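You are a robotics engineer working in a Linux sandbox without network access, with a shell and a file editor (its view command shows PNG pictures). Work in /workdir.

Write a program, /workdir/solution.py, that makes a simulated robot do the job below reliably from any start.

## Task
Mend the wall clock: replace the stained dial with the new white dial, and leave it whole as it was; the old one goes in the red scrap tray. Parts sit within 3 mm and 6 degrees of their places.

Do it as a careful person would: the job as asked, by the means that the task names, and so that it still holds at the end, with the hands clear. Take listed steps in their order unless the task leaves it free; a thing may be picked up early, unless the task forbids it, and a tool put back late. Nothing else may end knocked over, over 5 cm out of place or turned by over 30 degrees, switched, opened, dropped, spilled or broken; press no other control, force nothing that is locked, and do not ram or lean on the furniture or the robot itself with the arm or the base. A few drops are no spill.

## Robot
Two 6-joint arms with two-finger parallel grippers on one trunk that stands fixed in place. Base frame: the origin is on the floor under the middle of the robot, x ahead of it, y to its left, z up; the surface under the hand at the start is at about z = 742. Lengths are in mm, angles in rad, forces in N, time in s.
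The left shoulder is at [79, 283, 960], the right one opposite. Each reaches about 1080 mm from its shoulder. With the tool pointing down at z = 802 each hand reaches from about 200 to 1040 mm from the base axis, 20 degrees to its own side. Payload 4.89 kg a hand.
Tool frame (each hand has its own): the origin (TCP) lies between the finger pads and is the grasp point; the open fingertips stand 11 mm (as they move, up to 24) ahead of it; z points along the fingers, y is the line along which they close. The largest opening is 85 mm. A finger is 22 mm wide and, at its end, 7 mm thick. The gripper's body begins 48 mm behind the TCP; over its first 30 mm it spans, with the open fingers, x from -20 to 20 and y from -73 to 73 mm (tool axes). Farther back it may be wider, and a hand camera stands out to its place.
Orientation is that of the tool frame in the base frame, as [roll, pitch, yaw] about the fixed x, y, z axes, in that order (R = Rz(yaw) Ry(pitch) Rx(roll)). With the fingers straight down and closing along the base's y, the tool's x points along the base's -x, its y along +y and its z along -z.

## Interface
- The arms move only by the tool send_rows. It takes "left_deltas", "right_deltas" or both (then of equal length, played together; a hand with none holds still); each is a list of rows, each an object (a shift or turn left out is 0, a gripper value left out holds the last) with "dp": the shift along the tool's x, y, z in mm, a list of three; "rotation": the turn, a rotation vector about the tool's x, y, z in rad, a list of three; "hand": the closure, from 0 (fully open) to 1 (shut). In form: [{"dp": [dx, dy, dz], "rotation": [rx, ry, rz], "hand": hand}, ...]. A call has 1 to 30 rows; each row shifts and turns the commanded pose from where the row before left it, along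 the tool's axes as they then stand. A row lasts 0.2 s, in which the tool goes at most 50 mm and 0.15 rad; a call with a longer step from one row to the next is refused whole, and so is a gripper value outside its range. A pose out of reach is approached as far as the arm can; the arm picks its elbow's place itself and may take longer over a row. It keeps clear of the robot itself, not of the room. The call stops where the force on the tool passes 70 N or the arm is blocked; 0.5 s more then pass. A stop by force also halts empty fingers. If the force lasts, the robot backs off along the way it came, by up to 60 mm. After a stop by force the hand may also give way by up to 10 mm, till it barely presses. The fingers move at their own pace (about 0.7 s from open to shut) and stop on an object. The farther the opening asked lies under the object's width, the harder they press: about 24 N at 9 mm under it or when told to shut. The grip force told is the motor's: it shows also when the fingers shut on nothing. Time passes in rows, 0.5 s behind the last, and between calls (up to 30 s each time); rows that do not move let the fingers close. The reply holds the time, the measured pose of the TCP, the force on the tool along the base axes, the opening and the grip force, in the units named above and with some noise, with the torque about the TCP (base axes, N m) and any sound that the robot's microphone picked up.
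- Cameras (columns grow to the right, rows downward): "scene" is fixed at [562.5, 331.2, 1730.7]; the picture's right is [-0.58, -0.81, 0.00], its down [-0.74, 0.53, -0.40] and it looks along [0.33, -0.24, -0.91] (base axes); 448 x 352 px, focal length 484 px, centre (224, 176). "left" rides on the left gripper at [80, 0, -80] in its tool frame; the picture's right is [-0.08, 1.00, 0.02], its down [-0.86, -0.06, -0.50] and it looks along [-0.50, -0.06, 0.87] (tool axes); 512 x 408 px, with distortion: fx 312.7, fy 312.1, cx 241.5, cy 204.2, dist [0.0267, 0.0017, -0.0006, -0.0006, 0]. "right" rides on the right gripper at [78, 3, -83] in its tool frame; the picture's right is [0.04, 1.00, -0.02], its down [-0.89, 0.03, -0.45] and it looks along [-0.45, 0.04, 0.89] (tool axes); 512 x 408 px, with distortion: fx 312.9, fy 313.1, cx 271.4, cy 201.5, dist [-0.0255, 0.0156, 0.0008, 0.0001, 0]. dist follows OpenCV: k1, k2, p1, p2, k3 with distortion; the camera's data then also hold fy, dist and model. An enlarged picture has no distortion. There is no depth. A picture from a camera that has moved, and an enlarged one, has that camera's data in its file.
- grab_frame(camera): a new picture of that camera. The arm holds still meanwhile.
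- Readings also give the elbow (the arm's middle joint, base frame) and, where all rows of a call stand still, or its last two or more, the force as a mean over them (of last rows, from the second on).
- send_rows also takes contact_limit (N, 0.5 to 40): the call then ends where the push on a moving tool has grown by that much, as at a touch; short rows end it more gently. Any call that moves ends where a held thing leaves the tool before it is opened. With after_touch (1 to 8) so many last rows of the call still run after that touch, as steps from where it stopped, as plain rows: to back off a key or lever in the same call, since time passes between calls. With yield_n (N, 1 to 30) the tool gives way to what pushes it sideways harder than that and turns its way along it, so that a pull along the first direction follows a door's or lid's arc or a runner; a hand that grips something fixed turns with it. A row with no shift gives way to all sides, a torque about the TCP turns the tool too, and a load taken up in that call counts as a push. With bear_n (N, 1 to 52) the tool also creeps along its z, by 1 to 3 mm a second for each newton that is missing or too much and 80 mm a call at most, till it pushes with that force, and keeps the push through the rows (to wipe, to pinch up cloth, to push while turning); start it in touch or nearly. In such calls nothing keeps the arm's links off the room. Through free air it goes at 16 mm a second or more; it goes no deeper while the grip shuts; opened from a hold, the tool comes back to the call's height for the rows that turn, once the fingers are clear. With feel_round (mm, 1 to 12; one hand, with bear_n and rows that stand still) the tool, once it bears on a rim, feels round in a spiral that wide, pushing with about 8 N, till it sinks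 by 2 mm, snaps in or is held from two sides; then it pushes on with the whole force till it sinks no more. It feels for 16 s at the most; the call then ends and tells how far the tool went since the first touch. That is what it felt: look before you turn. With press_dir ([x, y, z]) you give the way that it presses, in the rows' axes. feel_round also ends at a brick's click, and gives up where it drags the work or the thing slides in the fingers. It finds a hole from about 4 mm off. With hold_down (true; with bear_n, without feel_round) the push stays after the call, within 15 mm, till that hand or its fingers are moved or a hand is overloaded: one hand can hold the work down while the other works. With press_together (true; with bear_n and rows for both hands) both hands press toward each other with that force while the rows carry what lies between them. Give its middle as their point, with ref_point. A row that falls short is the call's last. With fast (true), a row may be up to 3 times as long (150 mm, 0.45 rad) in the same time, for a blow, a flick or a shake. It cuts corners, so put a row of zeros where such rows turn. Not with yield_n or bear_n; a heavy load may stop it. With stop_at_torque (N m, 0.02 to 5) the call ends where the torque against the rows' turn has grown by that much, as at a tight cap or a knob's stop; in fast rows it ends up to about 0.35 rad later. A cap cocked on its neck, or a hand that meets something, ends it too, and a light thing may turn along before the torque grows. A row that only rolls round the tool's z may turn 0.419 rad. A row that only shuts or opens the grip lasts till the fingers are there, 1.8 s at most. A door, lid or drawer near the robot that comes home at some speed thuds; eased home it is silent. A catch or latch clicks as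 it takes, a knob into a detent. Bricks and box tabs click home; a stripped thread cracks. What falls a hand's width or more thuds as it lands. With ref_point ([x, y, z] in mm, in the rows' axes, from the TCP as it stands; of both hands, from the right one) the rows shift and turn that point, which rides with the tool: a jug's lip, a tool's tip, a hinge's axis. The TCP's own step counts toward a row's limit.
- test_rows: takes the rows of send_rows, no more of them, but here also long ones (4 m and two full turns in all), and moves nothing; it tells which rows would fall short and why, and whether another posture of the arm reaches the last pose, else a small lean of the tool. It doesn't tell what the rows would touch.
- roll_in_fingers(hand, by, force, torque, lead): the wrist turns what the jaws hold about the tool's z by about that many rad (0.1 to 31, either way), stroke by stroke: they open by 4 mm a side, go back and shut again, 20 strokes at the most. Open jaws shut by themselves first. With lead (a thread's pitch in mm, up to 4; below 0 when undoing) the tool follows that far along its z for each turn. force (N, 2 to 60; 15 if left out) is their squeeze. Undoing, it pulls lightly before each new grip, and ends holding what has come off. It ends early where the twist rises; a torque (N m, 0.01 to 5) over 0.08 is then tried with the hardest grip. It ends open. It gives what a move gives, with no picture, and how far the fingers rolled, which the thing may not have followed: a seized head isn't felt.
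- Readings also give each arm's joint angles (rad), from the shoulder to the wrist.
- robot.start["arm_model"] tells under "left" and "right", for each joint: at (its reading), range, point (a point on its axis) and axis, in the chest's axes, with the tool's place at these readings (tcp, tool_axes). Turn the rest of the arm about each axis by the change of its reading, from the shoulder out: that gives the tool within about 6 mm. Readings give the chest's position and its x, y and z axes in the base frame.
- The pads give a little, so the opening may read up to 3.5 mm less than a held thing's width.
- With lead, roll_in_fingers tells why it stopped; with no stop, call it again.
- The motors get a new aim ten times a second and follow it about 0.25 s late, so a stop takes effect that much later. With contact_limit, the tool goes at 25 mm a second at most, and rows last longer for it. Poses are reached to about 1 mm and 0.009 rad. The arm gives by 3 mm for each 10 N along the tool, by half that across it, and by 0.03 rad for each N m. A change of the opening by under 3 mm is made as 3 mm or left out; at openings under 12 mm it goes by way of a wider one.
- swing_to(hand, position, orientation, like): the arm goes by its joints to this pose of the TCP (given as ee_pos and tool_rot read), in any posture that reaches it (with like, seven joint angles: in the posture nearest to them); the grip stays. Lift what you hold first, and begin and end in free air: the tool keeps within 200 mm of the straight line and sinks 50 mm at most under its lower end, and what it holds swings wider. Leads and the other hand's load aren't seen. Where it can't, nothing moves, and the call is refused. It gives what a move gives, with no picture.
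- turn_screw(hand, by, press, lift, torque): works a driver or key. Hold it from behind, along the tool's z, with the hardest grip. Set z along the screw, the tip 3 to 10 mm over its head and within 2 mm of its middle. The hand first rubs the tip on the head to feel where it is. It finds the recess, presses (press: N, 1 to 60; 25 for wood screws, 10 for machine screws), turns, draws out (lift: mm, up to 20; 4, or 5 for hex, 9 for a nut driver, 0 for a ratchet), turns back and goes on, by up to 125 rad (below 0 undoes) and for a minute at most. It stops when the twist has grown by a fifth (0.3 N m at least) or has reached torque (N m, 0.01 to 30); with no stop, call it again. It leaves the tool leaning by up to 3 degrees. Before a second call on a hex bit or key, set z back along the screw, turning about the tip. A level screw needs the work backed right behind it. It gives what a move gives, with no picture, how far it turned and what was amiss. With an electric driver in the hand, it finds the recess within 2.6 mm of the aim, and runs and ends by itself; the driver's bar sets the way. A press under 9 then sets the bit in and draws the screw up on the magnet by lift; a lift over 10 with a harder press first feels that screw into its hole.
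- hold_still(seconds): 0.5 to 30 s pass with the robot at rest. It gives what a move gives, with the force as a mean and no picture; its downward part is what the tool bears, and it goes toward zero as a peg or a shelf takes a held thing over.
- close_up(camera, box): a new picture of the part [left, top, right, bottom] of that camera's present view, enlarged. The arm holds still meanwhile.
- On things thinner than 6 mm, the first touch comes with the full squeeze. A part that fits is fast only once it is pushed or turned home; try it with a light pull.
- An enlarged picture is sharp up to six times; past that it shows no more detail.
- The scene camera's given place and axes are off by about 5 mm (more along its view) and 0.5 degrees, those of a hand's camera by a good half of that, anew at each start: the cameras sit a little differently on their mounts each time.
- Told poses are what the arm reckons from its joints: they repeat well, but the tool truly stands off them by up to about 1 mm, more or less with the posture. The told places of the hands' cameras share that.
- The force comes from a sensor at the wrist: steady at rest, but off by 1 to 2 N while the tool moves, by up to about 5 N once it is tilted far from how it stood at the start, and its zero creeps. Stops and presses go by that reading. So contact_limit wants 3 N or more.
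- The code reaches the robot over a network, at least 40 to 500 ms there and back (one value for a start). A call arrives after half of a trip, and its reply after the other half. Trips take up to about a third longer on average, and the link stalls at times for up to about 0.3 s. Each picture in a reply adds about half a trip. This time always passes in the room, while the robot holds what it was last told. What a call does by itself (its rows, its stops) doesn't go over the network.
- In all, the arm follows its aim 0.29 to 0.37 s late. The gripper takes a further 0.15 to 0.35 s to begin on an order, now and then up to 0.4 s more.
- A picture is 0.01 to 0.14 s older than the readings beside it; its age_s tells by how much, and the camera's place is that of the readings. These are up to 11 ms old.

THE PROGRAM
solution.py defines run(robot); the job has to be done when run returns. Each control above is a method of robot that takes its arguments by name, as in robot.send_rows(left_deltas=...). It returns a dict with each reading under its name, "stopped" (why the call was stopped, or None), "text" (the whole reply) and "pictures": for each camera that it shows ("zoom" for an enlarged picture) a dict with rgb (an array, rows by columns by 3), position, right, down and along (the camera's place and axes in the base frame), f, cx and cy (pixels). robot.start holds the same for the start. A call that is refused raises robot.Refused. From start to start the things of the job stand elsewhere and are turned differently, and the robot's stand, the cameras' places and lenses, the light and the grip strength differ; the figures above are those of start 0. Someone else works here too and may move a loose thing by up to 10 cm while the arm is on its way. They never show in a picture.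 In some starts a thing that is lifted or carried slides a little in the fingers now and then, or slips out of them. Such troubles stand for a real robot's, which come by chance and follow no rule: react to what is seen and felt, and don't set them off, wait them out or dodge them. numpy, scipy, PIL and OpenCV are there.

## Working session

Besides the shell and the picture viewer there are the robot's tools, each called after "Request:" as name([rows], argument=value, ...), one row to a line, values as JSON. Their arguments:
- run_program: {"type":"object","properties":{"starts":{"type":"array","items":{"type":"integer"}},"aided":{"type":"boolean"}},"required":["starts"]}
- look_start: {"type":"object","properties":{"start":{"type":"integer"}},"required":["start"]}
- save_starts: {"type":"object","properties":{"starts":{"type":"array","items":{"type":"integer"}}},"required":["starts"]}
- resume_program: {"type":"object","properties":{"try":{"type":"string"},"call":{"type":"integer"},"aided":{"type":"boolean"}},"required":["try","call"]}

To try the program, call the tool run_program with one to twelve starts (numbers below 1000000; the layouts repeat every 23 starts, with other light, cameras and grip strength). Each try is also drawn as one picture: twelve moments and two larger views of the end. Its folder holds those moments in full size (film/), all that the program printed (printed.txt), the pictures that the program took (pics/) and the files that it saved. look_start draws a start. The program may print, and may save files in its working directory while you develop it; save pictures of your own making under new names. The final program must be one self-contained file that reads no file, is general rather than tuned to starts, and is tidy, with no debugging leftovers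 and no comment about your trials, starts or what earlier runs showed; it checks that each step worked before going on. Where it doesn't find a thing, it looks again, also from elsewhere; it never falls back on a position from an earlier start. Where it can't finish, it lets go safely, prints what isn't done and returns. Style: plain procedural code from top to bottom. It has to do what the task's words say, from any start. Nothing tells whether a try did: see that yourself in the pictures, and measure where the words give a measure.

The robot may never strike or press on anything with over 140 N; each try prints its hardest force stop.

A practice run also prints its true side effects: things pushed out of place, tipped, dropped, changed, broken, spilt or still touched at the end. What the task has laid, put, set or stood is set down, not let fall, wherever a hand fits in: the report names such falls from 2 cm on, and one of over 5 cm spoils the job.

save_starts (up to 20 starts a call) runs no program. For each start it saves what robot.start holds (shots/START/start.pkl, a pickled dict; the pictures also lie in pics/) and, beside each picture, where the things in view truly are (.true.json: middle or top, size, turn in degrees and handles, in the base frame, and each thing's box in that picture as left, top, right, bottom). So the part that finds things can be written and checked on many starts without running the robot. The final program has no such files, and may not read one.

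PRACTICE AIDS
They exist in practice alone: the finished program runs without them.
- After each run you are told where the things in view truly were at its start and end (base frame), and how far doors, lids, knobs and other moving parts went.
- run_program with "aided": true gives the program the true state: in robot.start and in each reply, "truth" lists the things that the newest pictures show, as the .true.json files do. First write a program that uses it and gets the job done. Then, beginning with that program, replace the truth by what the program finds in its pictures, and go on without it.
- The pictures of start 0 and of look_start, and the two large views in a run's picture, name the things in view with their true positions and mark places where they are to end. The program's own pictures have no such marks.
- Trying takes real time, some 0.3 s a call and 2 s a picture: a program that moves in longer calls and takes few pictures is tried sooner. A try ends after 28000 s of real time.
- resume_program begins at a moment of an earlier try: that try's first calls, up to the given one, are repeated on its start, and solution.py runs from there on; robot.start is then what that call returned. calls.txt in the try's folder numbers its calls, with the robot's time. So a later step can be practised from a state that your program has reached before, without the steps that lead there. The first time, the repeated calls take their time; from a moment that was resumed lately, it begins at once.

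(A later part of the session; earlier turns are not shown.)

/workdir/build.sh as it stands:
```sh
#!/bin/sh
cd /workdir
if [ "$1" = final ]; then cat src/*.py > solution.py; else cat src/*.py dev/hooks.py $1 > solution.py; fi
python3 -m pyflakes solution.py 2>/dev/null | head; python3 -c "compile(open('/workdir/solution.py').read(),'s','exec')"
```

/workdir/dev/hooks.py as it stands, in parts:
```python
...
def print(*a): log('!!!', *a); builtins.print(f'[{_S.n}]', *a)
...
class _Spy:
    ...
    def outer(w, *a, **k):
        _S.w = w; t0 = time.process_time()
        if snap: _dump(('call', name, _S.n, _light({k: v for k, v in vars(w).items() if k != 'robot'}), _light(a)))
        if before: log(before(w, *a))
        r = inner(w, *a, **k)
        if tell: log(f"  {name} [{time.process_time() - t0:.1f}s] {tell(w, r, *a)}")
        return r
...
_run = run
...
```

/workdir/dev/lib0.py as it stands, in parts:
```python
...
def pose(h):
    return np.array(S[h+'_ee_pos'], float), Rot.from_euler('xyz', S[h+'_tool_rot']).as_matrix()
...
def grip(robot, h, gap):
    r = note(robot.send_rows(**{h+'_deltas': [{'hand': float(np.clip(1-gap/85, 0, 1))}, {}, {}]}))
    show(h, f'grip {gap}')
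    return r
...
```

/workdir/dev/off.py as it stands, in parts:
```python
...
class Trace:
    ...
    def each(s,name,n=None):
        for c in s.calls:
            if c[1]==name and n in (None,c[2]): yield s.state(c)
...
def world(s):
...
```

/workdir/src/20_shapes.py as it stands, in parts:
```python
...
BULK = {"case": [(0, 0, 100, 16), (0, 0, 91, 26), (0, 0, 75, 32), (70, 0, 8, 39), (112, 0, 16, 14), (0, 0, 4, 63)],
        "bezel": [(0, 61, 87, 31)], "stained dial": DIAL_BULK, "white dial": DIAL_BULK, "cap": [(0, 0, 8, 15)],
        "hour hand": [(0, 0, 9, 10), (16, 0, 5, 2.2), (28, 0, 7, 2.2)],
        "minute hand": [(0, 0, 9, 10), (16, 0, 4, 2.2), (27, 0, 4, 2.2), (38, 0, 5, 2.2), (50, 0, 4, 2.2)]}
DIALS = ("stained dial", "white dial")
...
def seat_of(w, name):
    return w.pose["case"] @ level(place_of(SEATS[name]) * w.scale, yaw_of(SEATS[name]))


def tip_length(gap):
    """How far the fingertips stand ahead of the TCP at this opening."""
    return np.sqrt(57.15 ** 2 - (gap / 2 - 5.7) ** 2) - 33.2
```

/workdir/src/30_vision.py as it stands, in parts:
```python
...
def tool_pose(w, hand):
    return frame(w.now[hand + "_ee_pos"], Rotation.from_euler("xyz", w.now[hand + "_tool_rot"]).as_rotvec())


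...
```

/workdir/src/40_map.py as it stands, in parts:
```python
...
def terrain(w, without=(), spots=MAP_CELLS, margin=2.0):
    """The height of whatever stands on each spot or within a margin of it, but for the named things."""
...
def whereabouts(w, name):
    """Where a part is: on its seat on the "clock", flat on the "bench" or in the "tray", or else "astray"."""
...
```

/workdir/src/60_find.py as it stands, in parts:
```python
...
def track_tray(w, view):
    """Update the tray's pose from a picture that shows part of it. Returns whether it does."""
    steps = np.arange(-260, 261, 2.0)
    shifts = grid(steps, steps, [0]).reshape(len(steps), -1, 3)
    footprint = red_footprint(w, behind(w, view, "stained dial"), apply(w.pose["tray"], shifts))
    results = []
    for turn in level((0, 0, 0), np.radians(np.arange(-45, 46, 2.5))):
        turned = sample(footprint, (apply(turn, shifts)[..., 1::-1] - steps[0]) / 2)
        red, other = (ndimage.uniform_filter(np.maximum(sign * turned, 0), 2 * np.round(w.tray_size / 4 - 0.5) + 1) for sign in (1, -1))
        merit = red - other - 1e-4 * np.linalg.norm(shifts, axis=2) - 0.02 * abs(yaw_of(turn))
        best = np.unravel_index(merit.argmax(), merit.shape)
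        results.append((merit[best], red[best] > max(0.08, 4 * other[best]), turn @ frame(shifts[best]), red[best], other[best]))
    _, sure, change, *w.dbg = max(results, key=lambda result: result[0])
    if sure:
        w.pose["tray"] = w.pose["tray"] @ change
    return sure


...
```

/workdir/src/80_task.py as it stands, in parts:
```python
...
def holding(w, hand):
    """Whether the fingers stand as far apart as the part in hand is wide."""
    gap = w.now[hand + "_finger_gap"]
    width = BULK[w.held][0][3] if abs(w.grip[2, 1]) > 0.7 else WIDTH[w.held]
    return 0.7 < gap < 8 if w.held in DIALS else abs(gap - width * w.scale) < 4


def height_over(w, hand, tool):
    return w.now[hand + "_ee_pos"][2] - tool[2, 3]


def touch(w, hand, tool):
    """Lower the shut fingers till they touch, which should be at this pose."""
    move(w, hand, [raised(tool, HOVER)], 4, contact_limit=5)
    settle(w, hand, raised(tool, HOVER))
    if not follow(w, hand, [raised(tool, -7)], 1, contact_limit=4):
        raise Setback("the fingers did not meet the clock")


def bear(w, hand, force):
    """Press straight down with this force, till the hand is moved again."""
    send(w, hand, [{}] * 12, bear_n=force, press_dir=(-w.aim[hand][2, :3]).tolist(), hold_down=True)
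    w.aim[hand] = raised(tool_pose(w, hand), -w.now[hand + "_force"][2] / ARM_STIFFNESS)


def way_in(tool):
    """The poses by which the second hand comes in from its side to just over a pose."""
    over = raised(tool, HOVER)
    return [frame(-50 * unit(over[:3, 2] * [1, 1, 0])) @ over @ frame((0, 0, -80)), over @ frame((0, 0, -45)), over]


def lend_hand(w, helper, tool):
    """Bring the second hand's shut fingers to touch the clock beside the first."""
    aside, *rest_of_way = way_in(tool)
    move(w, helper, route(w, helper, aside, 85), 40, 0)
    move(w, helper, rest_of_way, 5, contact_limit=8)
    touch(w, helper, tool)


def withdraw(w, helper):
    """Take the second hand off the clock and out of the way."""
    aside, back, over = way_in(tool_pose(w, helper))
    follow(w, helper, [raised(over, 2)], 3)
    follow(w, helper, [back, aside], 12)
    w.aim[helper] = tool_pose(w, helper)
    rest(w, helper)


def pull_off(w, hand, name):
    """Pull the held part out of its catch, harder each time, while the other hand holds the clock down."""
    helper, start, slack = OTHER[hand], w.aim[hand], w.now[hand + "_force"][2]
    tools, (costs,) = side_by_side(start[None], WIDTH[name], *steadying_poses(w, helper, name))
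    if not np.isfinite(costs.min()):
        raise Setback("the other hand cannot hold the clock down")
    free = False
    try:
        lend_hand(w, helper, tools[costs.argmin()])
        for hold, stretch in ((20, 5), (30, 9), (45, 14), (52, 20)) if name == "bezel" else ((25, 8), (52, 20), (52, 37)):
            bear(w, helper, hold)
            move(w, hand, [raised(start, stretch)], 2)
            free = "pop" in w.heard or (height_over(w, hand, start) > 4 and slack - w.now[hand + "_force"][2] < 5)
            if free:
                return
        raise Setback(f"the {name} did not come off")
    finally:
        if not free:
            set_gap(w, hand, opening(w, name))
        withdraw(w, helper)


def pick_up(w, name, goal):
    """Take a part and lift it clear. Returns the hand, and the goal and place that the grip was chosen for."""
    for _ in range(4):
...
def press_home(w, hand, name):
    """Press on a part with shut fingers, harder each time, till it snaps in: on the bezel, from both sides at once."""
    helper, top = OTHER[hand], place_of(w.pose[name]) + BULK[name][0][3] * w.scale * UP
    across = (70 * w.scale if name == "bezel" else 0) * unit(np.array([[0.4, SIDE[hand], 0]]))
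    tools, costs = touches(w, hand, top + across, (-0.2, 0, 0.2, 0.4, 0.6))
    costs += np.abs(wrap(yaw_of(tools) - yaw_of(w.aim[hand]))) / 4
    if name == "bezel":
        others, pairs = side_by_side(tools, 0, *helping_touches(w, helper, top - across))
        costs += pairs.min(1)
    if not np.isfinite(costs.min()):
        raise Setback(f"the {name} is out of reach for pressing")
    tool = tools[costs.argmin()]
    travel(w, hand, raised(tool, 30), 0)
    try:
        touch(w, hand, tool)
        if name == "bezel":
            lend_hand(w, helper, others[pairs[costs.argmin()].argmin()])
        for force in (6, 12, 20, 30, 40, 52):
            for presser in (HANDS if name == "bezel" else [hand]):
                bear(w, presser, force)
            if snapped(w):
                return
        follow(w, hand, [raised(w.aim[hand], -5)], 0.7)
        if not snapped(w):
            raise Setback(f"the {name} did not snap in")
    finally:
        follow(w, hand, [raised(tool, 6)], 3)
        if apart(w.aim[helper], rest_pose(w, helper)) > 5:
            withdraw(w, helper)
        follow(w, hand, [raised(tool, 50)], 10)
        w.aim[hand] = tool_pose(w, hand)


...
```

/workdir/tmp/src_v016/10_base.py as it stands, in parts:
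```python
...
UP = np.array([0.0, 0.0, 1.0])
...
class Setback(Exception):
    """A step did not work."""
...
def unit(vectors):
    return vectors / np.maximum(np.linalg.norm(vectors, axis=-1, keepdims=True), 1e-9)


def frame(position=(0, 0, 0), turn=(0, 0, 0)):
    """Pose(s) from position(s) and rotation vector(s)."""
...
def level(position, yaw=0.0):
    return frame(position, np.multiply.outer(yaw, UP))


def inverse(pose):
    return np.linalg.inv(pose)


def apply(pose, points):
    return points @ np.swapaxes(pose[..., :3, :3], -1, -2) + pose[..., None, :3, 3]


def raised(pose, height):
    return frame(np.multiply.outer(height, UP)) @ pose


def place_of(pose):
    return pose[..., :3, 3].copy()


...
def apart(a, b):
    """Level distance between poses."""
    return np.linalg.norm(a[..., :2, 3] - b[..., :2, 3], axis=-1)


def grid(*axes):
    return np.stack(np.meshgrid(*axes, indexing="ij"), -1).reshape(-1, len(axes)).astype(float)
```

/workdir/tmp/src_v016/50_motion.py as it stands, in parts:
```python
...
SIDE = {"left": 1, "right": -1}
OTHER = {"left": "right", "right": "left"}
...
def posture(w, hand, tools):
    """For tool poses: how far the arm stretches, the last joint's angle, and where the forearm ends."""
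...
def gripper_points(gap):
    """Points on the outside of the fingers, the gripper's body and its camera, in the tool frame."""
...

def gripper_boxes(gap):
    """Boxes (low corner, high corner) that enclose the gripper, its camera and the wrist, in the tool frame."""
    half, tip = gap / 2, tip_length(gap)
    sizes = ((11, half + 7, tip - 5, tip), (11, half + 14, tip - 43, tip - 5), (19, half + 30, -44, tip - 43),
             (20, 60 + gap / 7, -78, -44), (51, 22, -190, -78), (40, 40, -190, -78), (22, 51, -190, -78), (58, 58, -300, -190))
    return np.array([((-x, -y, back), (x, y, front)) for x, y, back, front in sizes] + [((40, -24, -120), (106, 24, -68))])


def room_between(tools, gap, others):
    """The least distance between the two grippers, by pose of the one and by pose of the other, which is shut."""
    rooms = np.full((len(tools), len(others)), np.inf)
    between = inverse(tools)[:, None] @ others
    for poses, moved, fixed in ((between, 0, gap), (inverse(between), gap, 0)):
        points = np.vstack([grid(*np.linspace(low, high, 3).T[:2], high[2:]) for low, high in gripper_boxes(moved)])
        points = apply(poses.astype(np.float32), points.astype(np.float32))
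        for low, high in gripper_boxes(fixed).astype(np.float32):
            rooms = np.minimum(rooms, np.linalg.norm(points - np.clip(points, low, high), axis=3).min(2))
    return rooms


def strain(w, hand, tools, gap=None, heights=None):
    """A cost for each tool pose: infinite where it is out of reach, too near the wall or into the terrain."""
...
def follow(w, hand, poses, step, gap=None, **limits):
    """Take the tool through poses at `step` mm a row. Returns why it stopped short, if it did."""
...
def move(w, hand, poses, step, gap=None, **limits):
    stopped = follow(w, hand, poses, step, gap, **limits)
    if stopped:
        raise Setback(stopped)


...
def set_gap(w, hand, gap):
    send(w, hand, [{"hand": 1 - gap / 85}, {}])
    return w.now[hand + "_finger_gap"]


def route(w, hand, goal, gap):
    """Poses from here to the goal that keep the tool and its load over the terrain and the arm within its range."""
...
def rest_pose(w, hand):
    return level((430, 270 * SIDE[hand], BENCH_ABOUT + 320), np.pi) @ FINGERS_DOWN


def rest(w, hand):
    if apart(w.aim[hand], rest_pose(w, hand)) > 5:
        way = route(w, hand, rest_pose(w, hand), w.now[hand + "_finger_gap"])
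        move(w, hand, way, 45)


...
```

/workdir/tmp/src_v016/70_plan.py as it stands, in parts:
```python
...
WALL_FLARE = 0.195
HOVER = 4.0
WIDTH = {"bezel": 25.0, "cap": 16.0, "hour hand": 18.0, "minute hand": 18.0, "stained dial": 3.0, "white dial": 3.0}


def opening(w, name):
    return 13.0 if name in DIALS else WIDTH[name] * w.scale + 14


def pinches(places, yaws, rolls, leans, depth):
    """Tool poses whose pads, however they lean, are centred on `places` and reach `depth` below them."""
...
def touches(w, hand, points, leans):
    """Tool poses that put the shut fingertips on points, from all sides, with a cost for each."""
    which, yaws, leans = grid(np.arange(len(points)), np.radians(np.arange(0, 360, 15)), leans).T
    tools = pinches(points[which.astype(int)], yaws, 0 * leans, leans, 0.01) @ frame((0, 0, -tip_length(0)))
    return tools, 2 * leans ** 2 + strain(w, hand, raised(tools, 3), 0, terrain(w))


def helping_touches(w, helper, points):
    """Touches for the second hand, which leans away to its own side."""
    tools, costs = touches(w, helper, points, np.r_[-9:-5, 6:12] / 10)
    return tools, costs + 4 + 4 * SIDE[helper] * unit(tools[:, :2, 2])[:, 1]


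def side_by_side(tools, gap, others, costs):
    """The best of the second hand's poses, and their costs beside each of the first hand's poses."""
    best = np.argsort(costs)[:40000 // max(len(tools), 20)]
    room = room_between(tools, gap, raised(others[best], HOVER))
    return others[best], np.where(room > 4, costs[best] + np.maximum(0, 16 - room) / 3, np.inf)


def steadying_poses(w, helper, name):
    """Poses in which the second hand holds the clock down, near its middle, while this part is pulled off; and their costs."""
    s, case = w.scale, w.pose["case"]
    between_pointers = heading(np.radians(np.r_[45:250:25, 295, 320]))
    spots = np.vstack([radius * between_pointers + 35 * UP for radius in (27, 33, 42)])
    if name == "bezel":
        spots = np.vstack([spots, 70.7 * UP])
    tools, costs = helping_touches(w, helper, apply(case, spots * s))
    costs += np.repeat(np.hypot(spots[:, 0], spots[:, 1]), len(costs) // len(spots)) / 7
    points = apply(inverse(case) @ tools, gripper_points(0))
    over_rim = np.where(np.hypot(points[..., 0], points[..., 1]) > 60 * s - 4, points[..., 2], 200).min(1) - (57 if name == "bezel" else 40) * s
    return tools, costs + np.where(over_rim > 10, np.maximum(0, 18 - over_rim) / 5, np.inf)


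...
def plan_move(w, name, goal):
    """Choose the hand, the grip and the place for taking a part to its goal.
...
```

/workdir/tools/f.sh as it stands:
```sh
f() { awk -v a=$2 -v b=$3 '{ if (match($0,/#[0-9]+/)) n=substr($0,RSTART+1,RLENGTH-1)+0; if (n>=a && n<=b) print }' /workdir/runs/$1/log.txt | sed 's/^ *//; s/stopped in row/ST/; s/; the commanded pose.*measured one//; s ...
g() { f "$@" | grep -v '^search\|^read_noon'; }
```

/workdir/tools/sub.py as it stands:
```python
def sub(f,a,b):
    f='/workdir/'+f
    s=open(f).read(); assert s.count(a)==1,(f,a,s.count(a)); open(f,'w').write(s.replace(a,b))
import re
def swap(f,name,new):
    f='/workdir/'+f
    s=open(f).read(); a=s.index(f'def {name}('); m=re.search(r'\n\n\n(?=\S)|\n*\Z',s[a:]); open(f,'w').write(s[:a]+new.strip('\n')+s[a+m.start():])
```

```bash
cd /workdir && python3 - <<'E'
import sys; sys.path.insert(0,'tools')
from sub import *
f='src/60_find.py'
sub(f,', red[best], other[best]))','))')
sub(f,', *w.dbg =',' =')
f='src/50_motion.py'
swap(f,'gripper_boxes','''def gripper_boxes(gap):
    """Boxes (low corner, high corner) round the half of the gripper, its camera and the wrist that lies at the tool's +y."""
    half, tip = gap / 2, tip_length(gap)
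    sizes = ((11, half, half + 7, tip - 5, tip), (11, half, half + 14, tip - 24, tip - 5), (11, half, half + 14, tip - 40, tip - 24),
             (19, 0, half + 30, -44, tip - 40), (20, 0, 60 + gap / 7, -78, -44),
             (51, 0, 22, -190, -78), (40, 0, 40, -190, -78), (22, 0, 51, -190, -78), (58, 0, 58, -300, -190))
    return np.array([((-x, inner, back), (x, outer, front)) for x, inner, outer, back, front in sizes]
                    + [((40, 0, -120), (106, 24, -68))], np.float32)
''')
swap(f,'room_between','''def room_between(tools, gap, others, other_gap):
    """The least distance between the two grippers, by pose of the one and by pose of the other."""
    rooms = np.full((len(tools), len(others)), np.inf)
    between = inverse(tools)[:, None] @ others
    for poses, moved, fixed in ((between, other_gap, gap), (inverse(between), gap, other_gap)):
        points = np.vstack([grid(np.linspace(low[0], high[0], 3), np.unique([-high[1], -low[1], low[1], high[1]]), high[2:])
                            for low, high in gripper_boxes(moved)])
        x, y, z = np.moveaxis(apply(poses.astype(np.float32), points.astype(np.float32)), 3, 0)
        folded = np.stack([x, np.abs(y), z])
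        for low, high in gripper_boxes(fixed)[..., None, None, None]:
            rooms = np.minimum(rooms, np.sqrt(((folded - np.clip(folded, low, high)) ** 2).sum(0).min(2)))
    return rooms
''')
f='src/70_plan.py'
swap(f,'touches','''def touches(w, hand, point, leans, gap=0.0, short=(0,)):
    """Tool poses that put the fingertips on a point, or so far short of it, from all sides; with a cost for each."""
    yaws, leans, short = grid(np.radians(np.arange(0, 360, 15)), leans, short).T
    tools = pinches(point, yaws, 0 * leans, leans, 0.01) @ frame((0, 0, -tip_length(gap)))
    tools = frame(-short[:, None] * unit(tools[:, :3, 2] * [1, 1, 0])) @ tools
    return tools, 2 * leans ** 2 + (short / 12) ** 2 + strain(w, hand, raised(tools, 3), gap, terrain(w))
''')
swap(f,'helping_touches','''def helping_touches(w, helper, point, gap=0.0, short=(0,)):
    """Touches for the second hand, which leans away to its own side: poses, costs and the fingers' opening."""
    tools, costs = touches(w, helper, point, np.r_[-9:-5, 6:12] / 10, gap, short)
    tips = grid((-11, 0, 11), np.outer((-1, 1), (gap / 2, gap / 2 + 7)).ravel(), tip_length(gap) - np.arange(0, 31, 6))
    points = apply(tools, np.vstack([tips, gripper_points(gap)]))
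    over = points[..., 2] - terrain(w, (), points[..., :2], 3) - 0.25 * np.clip(points[..., 2] - point[2], 0, 28)
    return tools, np.where(over.min(1) > -1, costs + 4 + 4 * SIDE[helper] * unit(tools[:, :2, 2])[:, 1], np.inf), gap
''')
swap(f,'side_by_side','''def side_by_side(tools, gap, others, costs, other_gap):
    """The best of the second hand's poses, and their costs beside each of the first hand's poses."""
    best = np.argsort(costs)[:300]
    room = room_between(tools, gap, raised(others[best], HOVER), other_gap)
    return others[best], np.where(room > 4, costs[best] + np.maximum(0, 14 - room) / 3, np.inf)
''')
swap(f,'steadying_poses','''def steadying_poses(w, helper, name):
    """Touches that hold the clock down at its middle while a part is pulled off: on the cap, or on the dial either side of it."""
    if name == "bezel":
        return helping_touches(w, helper, top_of(w, "cap"))
    return helping_touches(w, helper, place_of(seat_of(w, "hour hand")), STRADDLE, np.arange(0, 31, 5))
''')
sub(f,'HOVER = 4.0\n','HOVER = 4.0\nSTRADDLE = 62.0\n')
f='src/20_shapes.py'
sub(f,'''def tip_length(gap):''','''def top_of(w, name):
    return place_of(w.pose[name]) + BULK[name][0][3] * w.scale * UP


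def tip_length(gap):''')
f='src/80_task.py'
sub(f,'''"""Lower the shut fingers till''','''"""Lower the fingers till''')
swap(f,'lend_hand','''def lend_hand(w, helper, tool, gap):
    """Bring the second hand's fingers to touch the clock beside the first."""
    aside, *rest_of_way = way_in(tool)
    move(w, helper, route(w, helper, aside, 85), 40, gap)
    move(w, helper, rest_of_way, 5, contact_limit=8)
    touch(w, helper, tool)
''')
swap(f,'pull_off','''def pull_off(w, hand, name):
    """Pull the held part out of its catch, harder each time, while the other hand holds the clock down."""
    helper, start, slack = OTHER[hand], w.aim[hand], w.now[hand + "_force"][2]
    tools, costs, gap = steadying_poses(w, helper, name)
    tools, (costs,) = side_by_side(start[None], WIDTH[name], tools, costs, gap)
    free = False
    try:
        if not np.isfinite(costs.min()):
            raise Setback("the other hand cannot hold the clock down")
        lend_hand(w, helper, tools[costs.argmin()], gap)
        for hold, stretch in ((20, 5), (30, 9), (45, 14), (52, 20)) if name == "bezel" else ((15, 8), (30, 17), (45, 27), (52, 38)):
            bear(w, helper, hold)
            stopped = follow(w, hand, [raised(start, stretch)], 2)
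            free = "pop" in w.heard or (height_over(w, hand, start) > 4 and slack - w.now[hand + "_force"][2] < 5 and holding(w, hand))
            if free or stopped:
                break
        if not free:
            raise Setback(f"the {name} did not come off")
    finally:
        if not free:
            follow(w, hand, [start if holding(w, hand) else w.aim[hand]], 2)
            set_gap(w, hand, opening(w, name))
        withdraw(w, helper)
''')
swap(f,'withdraw','''def withdraw(w, helper):
    """Take the second hand off the clock and out of the way."""
    if apart(w.aim[helper], rest_pose(w, helper)) > 5:
        aside, back, over = way_in(tool_pose(w, helper))
        follow(w, helper, [raised(over, 2)], 3)
        follow(w, helper, [back, aside], 12)
        w.aim[helper] = tool_pose(w, helper)
        rest(w, helper)
''')
sub(f,'''        if apart(w.aim[helper], rest_pose(w, helper)) > 5:
            withdraw(w, helper)
        follow(w, hand, [raised(tool, 50)], 10)''','''        withdraw(w, helper)
        follow(w, hand, [raised(tool, 50)], 10)''')
sub(f,'''    helper, top = OTHER[hand], place_of(w.pose[name]) + BULK[name][0][3] * w.scale * UP
    across = (70 * w.scale if name == "bezel" else 0) * unit(np.array([[0.4, SIDE[hand], 0]]))''','''    helper, top = OTHER[hand], top_of(w, name)
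    across = (70 * w.scale if name == "bezel" else 0) * unit(np.array([0.4, SIDE[hand], 0]))''')
sub(f,'others[pairs[costs.argmin()].argmin()])','others[pairs[costs.argmin()].argmin()], 0)')
E
cd dev; cat > p1.py <<'E'
from off import *
import os,copy
def W(s):
    p=f'/workdir/tmp/w{s}.pkl'
    if not os.path.exists(p): w=world(s); w.last_view={}; pickle.dump(w,open(p,'wb'))
    return pickle.load(open(p,'rb'))
if __name__=='__main__':
  for s in map(int,sys.argv[1:]):
    w=W(s); print(s,place_of(w.pose['case'])[:2],end=' ')
    for name in ('bezel','cap'):
        t=time.time()
        try: hand,grip,g2,place=plan_move(w,name,'bench')
        except Setback as e: print('!!',e,end=' '); w.stack.remove(name); w.pose[name]=level((500,0,742)); continue
        S=steadying_poses(w,OTHER[hand],name); tool=(w.pose[name]@grip)[None]
        P,(c,)=side_by_side(tool,WIDTH[name],*S); p=P[c.argmin()]
        at=apply(inverse(w.pose["case"])@p,np.array([[-10.5*np.sign(p[2,0]),0,tip_length(S[2])]]))[0]
        print(f'[{name} n{np.isfinite(S[1]).sum()} {hand[0]} mylean{grip[2,0]:.2f} c{c.min():.1f} lean{np.arcsin(p[2,0]):.1f} room{room_between(tool,WIDTH[name],p[None],S[2])[0,0]:.0f} r{np.hypot(*at[:2]):.0f} dir{np.degrees(np.arctan2(p[1,2],p[0,2])):.0f} span{posture(w,OTHER[hand],p)[0]:.0f} {time.time()-t:.1f}s]',end=' ')
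        w.stack.remove(name); w.pose[name]=place
    print()
E
(python3 p1.py 0 1 2 3 4 5 > ../tmp/o1 2>&1 & python3 p1.py 6 7 8 9 10 11 > ../tmp/o2 2>&1; wait); cat ../tmp/o1 ../tmp/o2
```

```text
0 [854.  44.] [bezel n98 l mylean0.00 c1.5 lean-0.8 room16 r0 dir90 span734 0.4s] [cap n290 l mylean-0.15 c5.4 lean-0.9 room8 r15 dir75 span685 0.6s] 
1 [890. 165.] [bezel n47 l mylean0.00 c2.0 lean-0.9 room17 r0 dir75 span778 0.3s] [cap n152 l mylean-0.15 c5.4 lean-0.9 room14 r20 dir75 span769 0.6s] 
2 [821. -47.] [bezel n108 r mylean0.00 c2.1 lean-0.9 room15 r0 dir-90 span697 0.4s] [cap n354 r mylean-0.15 c4.3 lean-0.8 room6 r10 dir-90 span701 0.6s] 
3 [849. 141.] [bezel n76 l mylean0.00 c2.1 lean-0.9 room14 r0 dir90 span762 0.3s] [cap n171 l mylean0.00 c5.7 lean-0.9 room9 r15 dir60 span703 0.6s] 
4 [841. 129.] [bezel n88 l mylean0.00 c1.4 lean-0.7 room15 r0 dir90 span765 0.3s] [cap n320 l mylean0.00 c4.9 lean-0.9 room8 r10 dir90 span748 0.6s] 
5 [769. 165.] [bezel n100 l mylean0.00 c2.3 lean1.0 room15 r0 dir90 span698 0.4s] [cap n221 l mylean-0.15 c4.7 lean-0.9 room6 r5 dir60 span657 0.6s] 
6 [803. 122.] [bezel n100 l mylean0.00 c1.9 lean-0.9 room16 r0 dir90 span711 0.4s] [cap n326 l mylean-0.15 c4.3 lean-0.9 room8 r5 dir60 span661 0.7s] 
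7 [847. 167.] [bezel n71 l mylean0.00 c1.4 lean-0.7 room16 r0 dir75 span760 0.4s] [cap n254 l mylean0.00 c4.9 lean-0.9 room8 r10 dir90 span771 0.6s] 
8 [803. 170.] [bezel n91 l mylean0.00 c1.4 lean-0.8 room17 r0 dir90 span742 0.4s] [cap n251 l mylean-0.30 c5.1 lean-0.7 room12 r20 dir75 span712 0.7s] 
9 [737. 224.] [bezel n96 l mylean0.00 c1.7 lean-0.9 room17 r0 dir90 span708 0.4s] [cap n307 l mylean0.00 c5.2 lean-0.9 room9 r15 dir90 span704 0.7s] 
10 [722. 254.] [bezel n84 l mylean0.00 c2.2 lean-0.9 room13 r0 dir90 span715 0.4s] [cap n245 l mylean-0.30 c3.8 lean-0.7 room8 r10 dir75 span705 0.6s] 
11 [806. 245.] [bezel n56 l mylean0.00 c1.9 lean-0.9 room17 r0 dir75 span750 0.4s] [cap n220 l mylean-0.15 c3.7 lean-0.9 room9 r5 dir75 span753 0.7s] 
```

```bash
cd /workdir && sed -i 's#(short / 12) \*\* 2#(short / 17) ** 3#' src/70_plan.py && cd dev && (python3 p1.py 0 1 2 3 4 5 > ../tmp/o1 2>&1 & python3 p1.py 6 7 8 9 10 11 > ../tmp/o2 2>&1; wait); cat ../tmp/o1 ../tmp/o2 | sed 's/\[bezel[^]]*\]//'; cd ..; cat > tmp/stop.py <<'E'
_sl = steps_left
def steps_left(w):
    if 'cap' not in w.stack: raise SystemError('dev stop')
    return _sl(w)
def stand_clear(w): pass
def run(robot):
    try: _run(_Spy(robot))
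    except SystemError: pass
    except Exception: print(traceback.format_exc()[-900:])
E
./build.sh tmp/stop.py
```

```text
0 [854.  44.]  [cap n290 l mylean-0.15 c4.5 lean-0.9 room8 r15 dir75 span685 0.7s] 
1 [890. 165.]  [cap n152 l mylean-0.15 c4.3 lean-0.9 room14 r20 dir75 span769 0.7s] 
2 [821. -47.]  [cap n354 r mylean0.00 c4.6 lean-0.9 room9 r15 dir-90 span694 0.7s] 
3 [849. 141.]  [cap n171 l mylean0.00 c4.8 lean-0.9 room9 r15 dir60 span703 0.6s] 
4 [841. 129.]  [cap n320 l mylean0.00 c4.4 lean-0.9 room8 r10 dir90 span748 0.7s] 
5 [769. 165.]  [cap n221 l mylean0.00 c5.1 lean-0.9 room8 r15 dir60 span648 0.7s] 
6 [803. 122.]  [cap n326 l mylean-0.15 c4.4 lean-0.9 room13 r20 dir90 span706 0.7s] 
7 [847. 167.]  [cap n254 l mylean0.00 c4.4 lean-0.9 room8 r10 dir90 span771 0.7s] 
8 [803. 170.]  [cap n251 l mylean-0.30 c3.9 lean-0.7 room12 r20 dir75 span712 0.7s] 
9 [737. 224.]  [cap n307 l mylean0.00 c4.3 lean-0.9 room9 r15 dir90 span704 0.7s] 
10 [722. 254.]  [cap n245 l mylean-0.30 c3.3 lean-0.7 room8 r10 dir75 span705 0.7s] 
11 [806. 245.]  [cap n220 l mylean0.00 c4.2 lean-0.9 room9 r15 dir75 span745 0.7s] 
```

Request:
run_program(starts=[1,4,6,10], aided=true)

```text
start 1: the program ran to its end; ended at 160 s after 75 calls; force stops 0; side effects: none; picture: runs/019_start1/film.png
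truly, at the start (base frame, mm): clock case middle [904.0, 160.0, 774.0], turned -110.0 degrees; white dial middle [896.0, 497.0, 749.0], turned 150.0 degrees; hour hand middle [885.0, 151.0, 782.0], turned 160.0 degrees; minute hand middle [912.0, 157.0, 793.0], turned -110.0 degrees; brass hand cap middle [890.0, 165.0, 806.0], turned -110.0 degrees; cream bezel middle [890.0, 165.0, 785.0], turned -110.0 degrees; stained dial middle [894.0, 163.0, 782.0], turned -110.0 degrees; scrap top [875.0, -155.0, 745.0], turned -85.0 degrees; green paint sample middle [764.0, -296.0, 760.0], turned -60.0 degrees; red scrap tray middle [875.0, -155.0, 753.0], turned -85.0 degrees
truly, at the end (base frame, mm): clock case middle [901.0, 158.0, 774.0], turned -109.0 degrees; white dial middle [896.0, 497.0, 749.0], turned 150.0 degrees; hour hand middle [883.0, 149.0, 782.0], turned 161.0 degrees; minute hand middle [909.0, 155.0, 793.0], turned -109.0 degrees; brass hand cap middle [785.0, 32.0, 749.0], turned -108.0 degrees; cream bezel middle [773.0, 357.0, 758.0], turned -110.0 degrees; stained dial middle [892.0, 161.0, 782.0], turned -109.0 degrees; scrap top [875.0, -155.0, 745.0], turned -85.0 degrees; red scrap tray middle [875.0, -155.0, 753.0], turned -85.0 degrees; green paint sample middle [764.0, -296.0, 760.0], turned -60.0 degrees; fern stamp middle [904.0, -325.0, 753.0], turned 19.0 degrees

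start 4: the program ran to its end; ended at 168 s after 80 calls; force stops 0; side effects: none; picture: runs/019_start4/film.png
truly, at the start (base frame, mm): clock case middle [856.0, 131.0, 772.0], turned -82.0 degrees; white dial middle [905.0, -155.0, 747.0], turned 100.0 degrees; hour hand middle [843.0, 115.0, 781.0], turned -172.0 degrees; minute hand middle [864.0, 132.0, 792.0], turned -82.0 degrees; brass hand cap middle [841.0, 129.0, 806.0], turned -82.0 degrees; cream bezel middle [841.0, 129.0, 783.0], turned -82.0 degrees; stained dial middle [845.0, 129.0, 781.0], turned -82.0 degrees; scrap top [909.0, 462.0, 743.0], turned -98.0 degrees
truly, at the end (base frame, mm): clock case middle [853.0, 131.0, 772.0], turned -82.0 degrees; white dial middle [905.0, -155.0, 747.0], turned 100.0 degrees; minute hand middle [861.0, 132.0, 792.0], turned -81.0 degrees; brass hand cap middle [747.0, -16.0, 746.0], turned -81.0 degrees; cream bezel middle [702.0, 309.0, 756.0], turned -82.0 degrees; stained dial middle [842.0, 129.0, 781.0], turned -81.0 degrees; scrap top [909.0, 462.0, 743.0], turned -98.0 degrees; fern stamp middle [882.0, -287.0, 751.0], turned -39.0 degrees; green paint sample middle [749.0, -346.0, 760.0], turned -74.0 degrees; pink knob pack middle [1032.0, -315.0, 756.0], turned -91.0 degrees; dark wax puck middle [862.0, -421.0, 752.0], turned -126.0 degrees; blue paint sample middle [780.0, -440.0, 760.0], turned -32.0 degrees

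start 6: the program ran to its end; ended at 136 s after 71 calls; force stops 0; side effects: none; picture: runs/019_start6/film.png
truly, at the start (base frame, mm): clock case middle [817.0, 121.0, 763.0], turned -94.0 degrees; white dial middle [831.0, -143.0, 739.0], turned 54.0 degrees; hour hand middle [802.0, 109.0, 771.0], turned 176.0 degrees; minute hand middle [825.0, 121.0, 781.0], turned -94.0 degrees; brass hand cap middle [803.0, 122.0, 794.0], turned -94.0 degrees; cream bezel middle [803.0, 122.0, 773.0], turned -94.0 degrees; stained dial middle [807.0, 122.0, 771.0], turned -94.0 degrees; scrap top [861.0, 385.0, 736.0], turned -76.0 degrees; green paint sample middle [725.0, -343.0, 752.0], turned -35.0 degrees
truly, at the end (base frame, mm): clock case middle [817.0, 121.0, 763.0], turned -94.0 degrees; white dial middle [831.0, -143.0, 739.0], turned 54.0 degrees; hour hand middle [802.0, 108.0, 771.0], turned 176.0 degrees; minute hand middle [825.0, 120.0, 781.0], turned -94.0 degrees; brass hand cap middle [735.0, -27.0, 739.0], turned -93.0 degrees; cream bezel middle [652.0, 284.0, 747.0], turned -94.0 degrees; stained dial middle [807.0, 121.0, 771.0], turned -94.0 degrees; scrap top [861.0, 385.0, 736.0], turned -76.0 degrees; green paint sample middle [725.0, -343.0, 752.0], turned -35.0 degrees; fern stamp middle [848.0, -369.0, 744.0], turned -51.0 degrees; red scrap tray middle [861.0, 385.0, 745.0], turned -76.0 degrees; dark wax puck middle [791.0, -451.0, 744.0], turned -120.0 degrees

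start 10: the program ran to its end; ended at 159 s after 76 calls; force stops 0; side effects: none; picture: runs/019_start10/film.png
truly, at the start (base frame, mm): clock case middle [735.0, 257.0, 768.0], turned -76.0 degrees; white dial middle [974.0, 75.0, 746.0], turned 38.0 degrees; hour hand middle [725.0, 242.0, 777.0], turned -166.0 degrees; minute hand middle [743.0, 259.0, 786.0], turned -76.0 degrees; brass hand cap middle [722.0, 254.0, 798.0], turned -76.0 degrees; cream bezel middle [722.0, 254.0, 779.0], turned -76.0 degrees; stained dial middle [726.0, 255.0, 777.0], turned -76.0 degrees; scrap top [737.0, 553.0, 743.0], turned -89.0 degrees; red scrap tray middle [737.0, 553.0, 751.0], turned -89.0 degrees; green paint sample middle [719.0, -209.0, 759.0], turned -127.0 degrees; fern stamp middle [845.0, -175.0, 751.0], turned -14.0 degrees
truly, at the end (base frame, mm): clock case middle [735.0, 257.0, 768.0], turned -76.0 degrees; white dial middle [974.0, 75.0, 746.0], turned 38.0 degrees; hour hand middle [725.0, 242.0, 777.0], turned -166.0 degrees; minute hand middle [742.0, 260.0, 786.0], turned -76.0 degrees; brass hand cap middle [820.0, 381.0, 746.0], turned -78.0 degrees; cream bezel middle [796.0, 57.0, 754.0], turned -76.0 degrees; stained dial middle [726.0, 256.0, 777.0], turned -76.0 degrees; scrap top [737.0, 553.0, 743.0], turned -89.0 degrees; red scrap tray middle [737.0, 553.0, 751.0], turned -89.0 degrees; leaflet middle [1054.0, 519.0, 871.0], turned -71.0 degrees; green paint sample middle [719.0, -209.0, 759.0], turned -127.0 degrees
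```

```bash
cd /workdir && . tools/f.sh; for s in 1 4 6 10; do echo == $s; g 019_start$s 45 80 | awk '/pull_off/{on=1} /set_down/{on=0} on||/measure_grip/' | sed "s/{'bear_n': /{b/; s/,'hold_down': True//; s/t=[0-9]* //" | cut -c1-170; done; ls runs/019_start1/film
```

```text
== 1
-- pull_off
#51 r 16r p=[851.5,27.4,848.4] F=[-3.2,-0.5,1.0] gap=62.4/0 
#52 r 27r {lim8} p=[880.3,135.8,799.4] F=[-2.6,-0.2,0.9] gap=62.4/0 
#53 r 2r {lim5} p=[880.3,135.7,799.6] F=[-2.8,-0.2,0.7] gap=62.4/0 
#54 r 2r p=[881.0,136.4,799.3] F=[-2.8,-0.6,0.6] gap=62.4/0 
#55 r 13r {lim4} p=[881.0,136.2,796.8] F=[-2.4,-0.2,2.0] gap=62.8/0 ST 8 
#56 r 12r {b15} p=[881.3,136.1,797.9] F=[-2.6,1.8,15.1] gap=53.1/0 
#57 l 6r p=[888.5,165.1,825.0] F=[5.1,-0.2,-14.1] gap=16.4/54 otherF=[-5.3,-2.2,16.3] [882.6,136.2,796.7] 
#58 r 12r {b30} p=[882.5,136.2,796.3] F=[-5.0,-0.5,29.8] gap=61.5/5 otherF=[6.0,-0.4,-14.9] [888.4,165.2,825.0] 
#59 l 6r p=[887.4,165.1,825.5] F=[7.1,0.5,-29.4] gap=16.4/54 otherF=[-8.6,-2.5,30.9] [882.1,136.4,796.7] 
#60 r 12r {b45} p=[881.5,135.7,795.6] F=[-11.2,-2.5,46.8] gap=64.0/14 otherF=[4.0,-2.3,-31.4] [886.2,164.4,825.1] 
#61 l 7r p=[888.7,165.7,851.9] F=[-0.2,0.2,-0.5] gap=16.4/54 otherF=[-8.9,-2.1,43.3] [881.7,136.1,795.5] ['heard: pop']
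#62 r 11r p=[881.8,136.8,797.5] F=[-2.8,-1.4,4.2] gap=60.1/0 
#63 r 12r p=[876.1,116.6,810.2] F=[-2.4,-0.3,0.4] gap=62.8/0 ST 3 (right hand): the held thing left the tool 
#64 r 16r p=[429.4,-268.9,1062.0] F=[0.2,0.7,0.2] gap=62.8/0 
#65 l 2r p=[888.5,166.0,852.7] F=[-0.5,-0.3,-0.4] gap=16.4/55 
measure_grip True cap at [784.4 32.14 785.19] yaw -19.8 tilt 0.7 ERR [-0.6 -0.86 -0.81] yaw -1.8 truetilt 1 intool [ 2.21 -0.13 27.05]
== 4
-- pull_off
#56 r 17r p=[839.8,-0.8,850.2] F=[-0.5,-2.2,0.7] gap=62.0/0 
#57 r 27r {lim8} p=[839.6,112.1,801.2] F=[0.3,-2.1,0.9] gap=62.0/0 
#58 r 2r {lim5} p=[839.7,112.0,801.4] F=[0.2,-1.8,0.7] gap=62.0/0 
#59 r 2r p=[841.0,111.0,800.2] F=[-0.2,-1.9,0.8] gap=62.0/0 
#60 r 13r {lim4} p=[841.1,111.0,795.7] F=[-0.3,-2.4,1.9] gap=62.0/0 ST 9 
#61 r 12r {b15} p=[841.1,111.0,795.2] F=[0.2,-1.4,15.1] gap=62.4/2 
#62 l 6r p=[840.4,128.1,823.9] F=[6.2,-0.6,-13.8] gap=16.8/42 otherF=[-1.1,-2.2,15.7] [841.1,111.0,795.2] 
#63 r 12r {b30} p=[841.4,110.9,795.1] F=[-3.5,-2.4,29.3] gap=62.0/11 otherF=[7.3,-0.6,-14.6] [840.3,128.1,823.9] 
#64 l 6r p=[839.5,129.1,823.7] F=[9.5,-0.4,-30.7] gap=16.8/42 otherF=[-6.5,-2.2,30.2] [840.9,111.5,795.2] 
#65 r 12r {b45} p=[842.0,110.7,794.2] F=[-7.1,-3.9,45.8] gap=64.4/12 otherF=[8.2,-1.1,-31.5] [838.9,128.3,823.7] 
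#66 l 7r p=[840.1,128.0,851.3] F=[-0.1,-0.1,0.2] gap=16.8/42 otherF=[-1.3,2.7,43.0] [841.8,109.6,794.6] ['heard: pop']
#67 r 11r p=[840.9,110.3,795.8] F=[0.6,-2.0,0.9] gap=70.8/0 ST 11 (right hand): the held thing left the tool 
#68 r 12r p=[843.0,-4.2,846.5] F=[-0.3,-1.6,0.3] gap=62.0/0 
#69 r 17r p=[429.7,-270.5,1061.5] F=[0.4,0.0,0.5] gap=62.0/0 
#70 l 2r p=[840.3,127.8,852.8] F=[-0.1,0.1,0.3] gap=16.8/42 
measure_grip True cap at [747.12 -16.57 783.38] yaw 7.8 tilt 0.7 ERR [ 0.12 -0.57 0.38] yaw -1.2 truetilt 1 intool [ 0.5 0.09 26.22]
== 6
-- pull_off
#50 r 17r p=[802.2,-17.5,838.8] F=[1.0,3.4,-1.4] gap=62.3/0 
#51 r 27r {lim8} p=[802.2,95.1,790.0] F=[1.0,3.2,-0.8] gap=62.3/0 
#52 r 2r {lim5} p=[802.3,95.0,790.2] F=[1.0,3.0,-1.0] gap=62.3/0 
#53 r 2r p=[802.2,93.4,790.0] F=[1.2,3.3,-1.2] gap=62.3/0 
#54 r 2r p=[802.8,93.4,789.1] F=[1.0,3.4,-1.3] gap=62.3/0 
#55 r 13r {lim4} p=[803.3,94.2,786.0] F=[0.9,3.3,-0.4] gap=62.3/0 ST 8 
#56 r 12r {b15} p=[803.5,94.1,785.3] F=[0.9,4.9,15.4] gap=63.5/2 
#57 l 6r p=[801.3,123.2,820.3] F=[-0.3,-0.4,-1.4] gap=15.5/22 otherF=[0.8,4.9,15.4] [803.4,94.1,785.3] ['heard: pop']
#58 r 6r p=[803.1,94.3,789.7] F=[1.3,4.0,-1.6] gap=62.3/0 
#59 r 12r p=[802.8,-17.6,838.3] F=[1.0,3.8,-1.8] gap=62.3/0 
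#60 r 17r p=[430.5,-270.4,1062.0] F=[-0.1,0.2,-0.1] gap=62.3/0 
#61 l 3r p=[800.7,123.8,827.1] F=[0.1,-0.7,-0.7] gap=15.5/22 
measure_grip True cap at [735.59 -28.08 773.99] yaw -3.6 tilt 0.5 ERR [ 0.59 -1.08 -0.01] yaw -0.6 truetilt 0 intool [ 1.14 -0.06 26.89]
== 10
-- pull_off
#54 r 15r p=[686.4,122.5,844.0] F=[-1.0,-2.7,-0.3] gap=61.9/0 
#55 r 27r {lim8} p=[715.9,231.0,795.2] F=[-0.8,-2.5,-0.8] gap=61.9/0 
#56 r 2r {lim5} p=[715.9,230.9,795.3] F=[-0.7,-2.4,-0.4] gap=61.9/0 
#57 r 2r p=[715.8,231.8,795.5] F=[-0.5,-2.4,-0.5] gap=61.9/0 
#58 r 13r {lim4} p=[715.6,231.8,791.8] F=[-0.4,-1.8,0.8] gap=61.9/0 ST 9 
#59 r 12r {b15} p=[716.0,232.0,791.2] F=[-1.6,-2.8,15.2] gap=63.2/3 
#60 l 6r p=[721.4,253.7,817.7] F=[3.3,-0.3,-16.9] gap=15.0/22 otherF=[-3.3,-2.9,15.5] [715.8,232.2,791.3] 
#61 r 12r {b30} p=[715.9,230.9,791.3] F=[-5.4,-6.0,31.6] gap=60.5/9 otherF=[4.8,-0.8,-17.1] [721.3,253.5,817.8] 
#62 l 6r p=[721.9,253.7,834.3] F=[0.2,-0.3,-0.4] gap=15.0/22 otherF=[-0.4,-0.3,30.2] [716.2,232.3,790.2] ['heard: pop']
#63 r 8r p=[716.7,233.1,792.2] F=[-0.8,-2.5,-0.5] gap=58.5/0 ST 8 (right hand): the held thing left the tool 
#64 r 12r p=[687.0,122.1,842.5] F=[-0.5,-2.5,-0.8] gap=61.9/0 
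#65 r 15r p=[430.7,-270.2,1062.1] F=[0.0,0.3,0.0] gap=61.9/0 
#66 l 2r p=[721.5,253.4,835.8] F=[0.1,-0.2,-1.0] gap=15.0/22 
measure_grip True cap at [819.09 380.3 782.82] yaw 14.1 tilt 0.0 ERR [ 0.09 -0.7 -0.18] yaw 2.1 truetilt 0 intool [-0.26 -0.01 27.32]
00_0s.png
01_10s.png
02_28s.png
03_40s.png
04_51s.png
05_66s.png
06_80s.png
07_94s.png
08_106s.png
09_128s.png
10_143s.png
11_160s.png
```

```bash
cd /workdir && . tools/f.sh; g 016_start6 119 140 | sed "s/t=[0-9]* //" | cut -c1-170; g 016_start8 651 668 | sed "s/t=[0-9]* //" | cut -c1-170; grep -h "left the tool" runs/0{08,09,10,14,15,16}*/log.txt | grep '#' | cut -c1-150; grep -h END runs/016*/log.txt
```

```text
#119 l 7r {lim5} p=[776.2,62.1,790.4] F=[0.4,-0.7,0.3] gap=12.7/0 
#120 l 2r p=[776.1,62.0,790.4] F=[0.4,-0.9,0.4] gap=4.0/18 
#121 l 12r p=[776.8,61.9,796.6] F=[0.0,-1.1,-0.6] gap=4.0/18 
#122 l 9r p=[776.4,61.8,829.0] F=[1.0,0.1,-0.4] gap=4.0/19 
-- set_down
-- line_up
#123 l 14r p=[832.1,322.0,808.6] F=[-0.1,-0.5,-0.3] gap=0.0/18 ST 13 (left hand): the held thing left the tool 
!!! Setback: ST 13 (left hand): the held thing left the tool
#124 l 3r p=[831.5,321.9,836.4] F=[0.5,-0.1,-0.5] gap=0.0/18 
#125 l 6r p=[844.2,383.0,853.5] F=[-0.1,-0.8,-0.1] gap=85.2/0 
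#128 l 17r p=[853.0,378.0,853.2] F=[-0.6,-0.2,0.1] gap=85.2/0 
hunt 50 v33 mark 0.62 at [870.02 391.25 736.23] tilt 1
#131 l 2r p=[852.7,378.0,865.5] F=[0.3,0.3,-0.7] gap=85.2/0 
#132 l 6r p=[865.5,383.0,865.3] F=[0.0,0.0,-0.7] gap=85.2/0 
#135 l 17r p=[863.7,397.6,865.4] F=[0.3,-0.6,0.2] gap=85.2/0 
hunt 14 v37 mark 0.75 at [870.01 390.98 736.55] tilt 1
find_again True tray stained dial at [869.94 390.91 736.51] yaw 20.3 tilt 0.4 ERR [ 0.17 -0.55 0.51] yaw 0.3 truetilt 0
===== white dial -> clock (call 137,t=242.5)
plan_move left -> clock [802.25 121.27 762.66] grip [41.8 49.81 28.02] lean 0.19
#138 l 28r p=[771.1,-162.2,813.3] F=[0.6,-0.2,0.1] gap=13.3/0 
find_lying True white dial at [ 833.74 -145.86 731.75] yaw 143.8 tilt 0.0 ERR [-0.9 -0.22 -0.25] yaw -0.2 truetilt 0
#140 l 6r p=[771.2,-160.9,779.4] F=[0.4,0.0,-0.3] gap=13.3/0 
#651 l 2r p=[759.5,-78.2,782.4] F=[0.1,-0.4,0.7] gap=12.8/0 
#652 l 7r {lim5} p=[759.8,-77.8,762.4] F=[0.2,-0.4,0.6] gap=12.8/0 
#653 l 2r p=[759.8,-77.8,762.3] F=[0.0,-0.4,0.9] gap=4.0/56 
#654 l 7r p=[759.7,-77.6,782.4] F=[0.4,-0.7,-1.3] gap=4.0/56 
-- set_down
-- line_up
#655 l 5r p=[759.6,-77.9,839.4] F=[0.4,-0.2,-0.4] gap=0.0/48 ST 5 (left hand): the held thing left the tool 
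!!! Setback: ST 5 (left hand): the held thing left the tool
#656 l 3r p=[759.9,-77.8,858.0] F=[0.6,-0.5,-0.5] gap=0.0/48 
#657 l 8r p=[802.9,-27.0,853.2] F=[0.2,-1.2,0.4] gap=85.1/0 
#660 l 15r p=[806.0,-33.5,853.0] F=[0.0,-0.2,0.1] gap=85.1/0 
hunt 50 v180 mark 0.74 at [800.59 -36.19 734.33] tilt 0
#663 l 2r p=[806.1,-33.4,863.6] F=[0.6,-0.5,0.1] gap=85.1/0 
#664 l 6r p=[798.3,-43.0,863.4] F=[0.9,-0.3,-0.2] gap=85.1/0 
#667 l 17r p=[794.8,-31.5,863.5] F=[0.1,-1.2,-0.1] gap=85.1/0 
hunt 14 v184 mark 0.76 at [800.64 -36.13 734.44] tilt 0
find_again True bench stained dial at [800.64 -36.16 733.97] yaw -25.5 tilt 0.0 ERR [-0.87 -1.35 -1.03] yaw 0.5 truetilt 0
===== stained dial -> tray (call 669,t=1259.3)
plan_move left -> tray [837.61 463.22 737.97] grip [-34.8 -60.28 28.27] lean 0.20
      #124 t=209 r 3r  p=[917.5, -119.2, 811.7] F=[-0.6, 1.2, -0.4] gap=0.0/19 stopped in row 3 (right hand): the held thing left the tool; the comman
      #38 t=78 l 12r  p=[844.1, 207.1, 857.4] F=[-0.4, 0.7, -0.9] gap=0.0/23 stopped in row 11 (left hand): the held thing left the tool; the commande
      #37 t=79 l 2r  p=[810.8, 245.6, 867.6] F=[-0.4, -0.1, 0.4] gap=0.0/32 stopped in row 2 (left hand): the held thing left the tool 
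      #123 t=225 l 14r  p=[832.1, 322.0, 808.6] F=[-0.1, -0.5, -0.3] gap=0.0/18 stopped in row 13 (left hand): the held thing left the tool 
      #655 t=1240 l 5r  p=[759.6, -77.9, 839.4] F=[0.4, -0.2, -0.4] gap=0.0/48 stopped in row 5 (left hand): the held thing left the tool 
END t=869.0 cpu=53 views=128
END t=759.1 cpu=51 views=143
END t=875.5 cpu=46 views=124
END t=736.8 cpu=45 views=124
END t=668.5 cpu=48 views=130
END t=2085.0 cpu=141 views=339
```

```bash
cd /workdir && python3 - <<'E'
import sys; sys.path.insert(0,'tools')
from sub import *
f='src/80_task.py'
swap(f,'withdraw','''def withdraw(w, helper):
    """Take the second hand off the clock and out of the way. Fingers that spring back may stop a move, which then goes on."""
    if apart(w.aim[helper], rest_pose(w, helper)) > 5:
        aside, back, over = way_in(raised(tool_pose(w, helper), 2))
        for pose, step in ((over, 3), (back, 10), (aside, 15)):
            for _ in range(3):
                if not follow(w, helper, [pose], step):
                    break
        rest(w, helper)
''')
sub(f,'((15, 8), (30, 17), (45, 27), (52, 38))','((20, 8), (35, 17), (48, 27), (52, 38))')
E
cat > dev/drop.py <<'E'
# ---- forced drops
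_D = SimpleNamespace(rng=None, left=None, done=set(), parts=('bezel',) + DIALS, p=0.75)
_send, _pick = send, pick_up
def pick_up(w, name, goal):
    if _D.rng is None: _D.rng = np.random.default_rng(int(abs(w.robot.start['left_ee_pos'][0]) * 10) + 1)
    _D.left = None
    if name in _D.parts and (name, goal) not in _D.done and _D.rng.random() < _D.p and whereabouts(w, name) != 'astray':
        _D.left = _D.rng.uniform(0, 1); _D.gone = 0; _D.z0 = None
    _D.done.add((name, goal))
    return _pick(w, name, goal)
def send(w, hand, rows, **limits):
    if _D.left is not None and w.held and hand == w.holder:
        if _D.z0 is None: _D.z0 = 1; _D.at = 15 + 300 * _D.left ** 1.5
        for k, row in enumerate(rows):
            _D.gone += np.linalg.norm(row.get('dp', 0))
            if _D.gone > _D.at:
                _D.left = None
                r = _send(w, hand, rows[:k + 1], **limits)
                if r: return r
                print(f'DROP {w.held} after {_D.gone:.0f}')
                _send(w, hand, [{'hand': 1 - (w.now[hand + '_finger_gap'] + 14) / 85}]); _send(w, hand, [{'hand': 1}])
                w.aim[hand] = tool_pose(w, hand); w.now['stopped'] = 'the held thing left the tool'
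                return w.now['stopped']
    return _send(w, hand, rows, **limits)
E
./build.sh dev/drop.py
```

```text
(no output)
```

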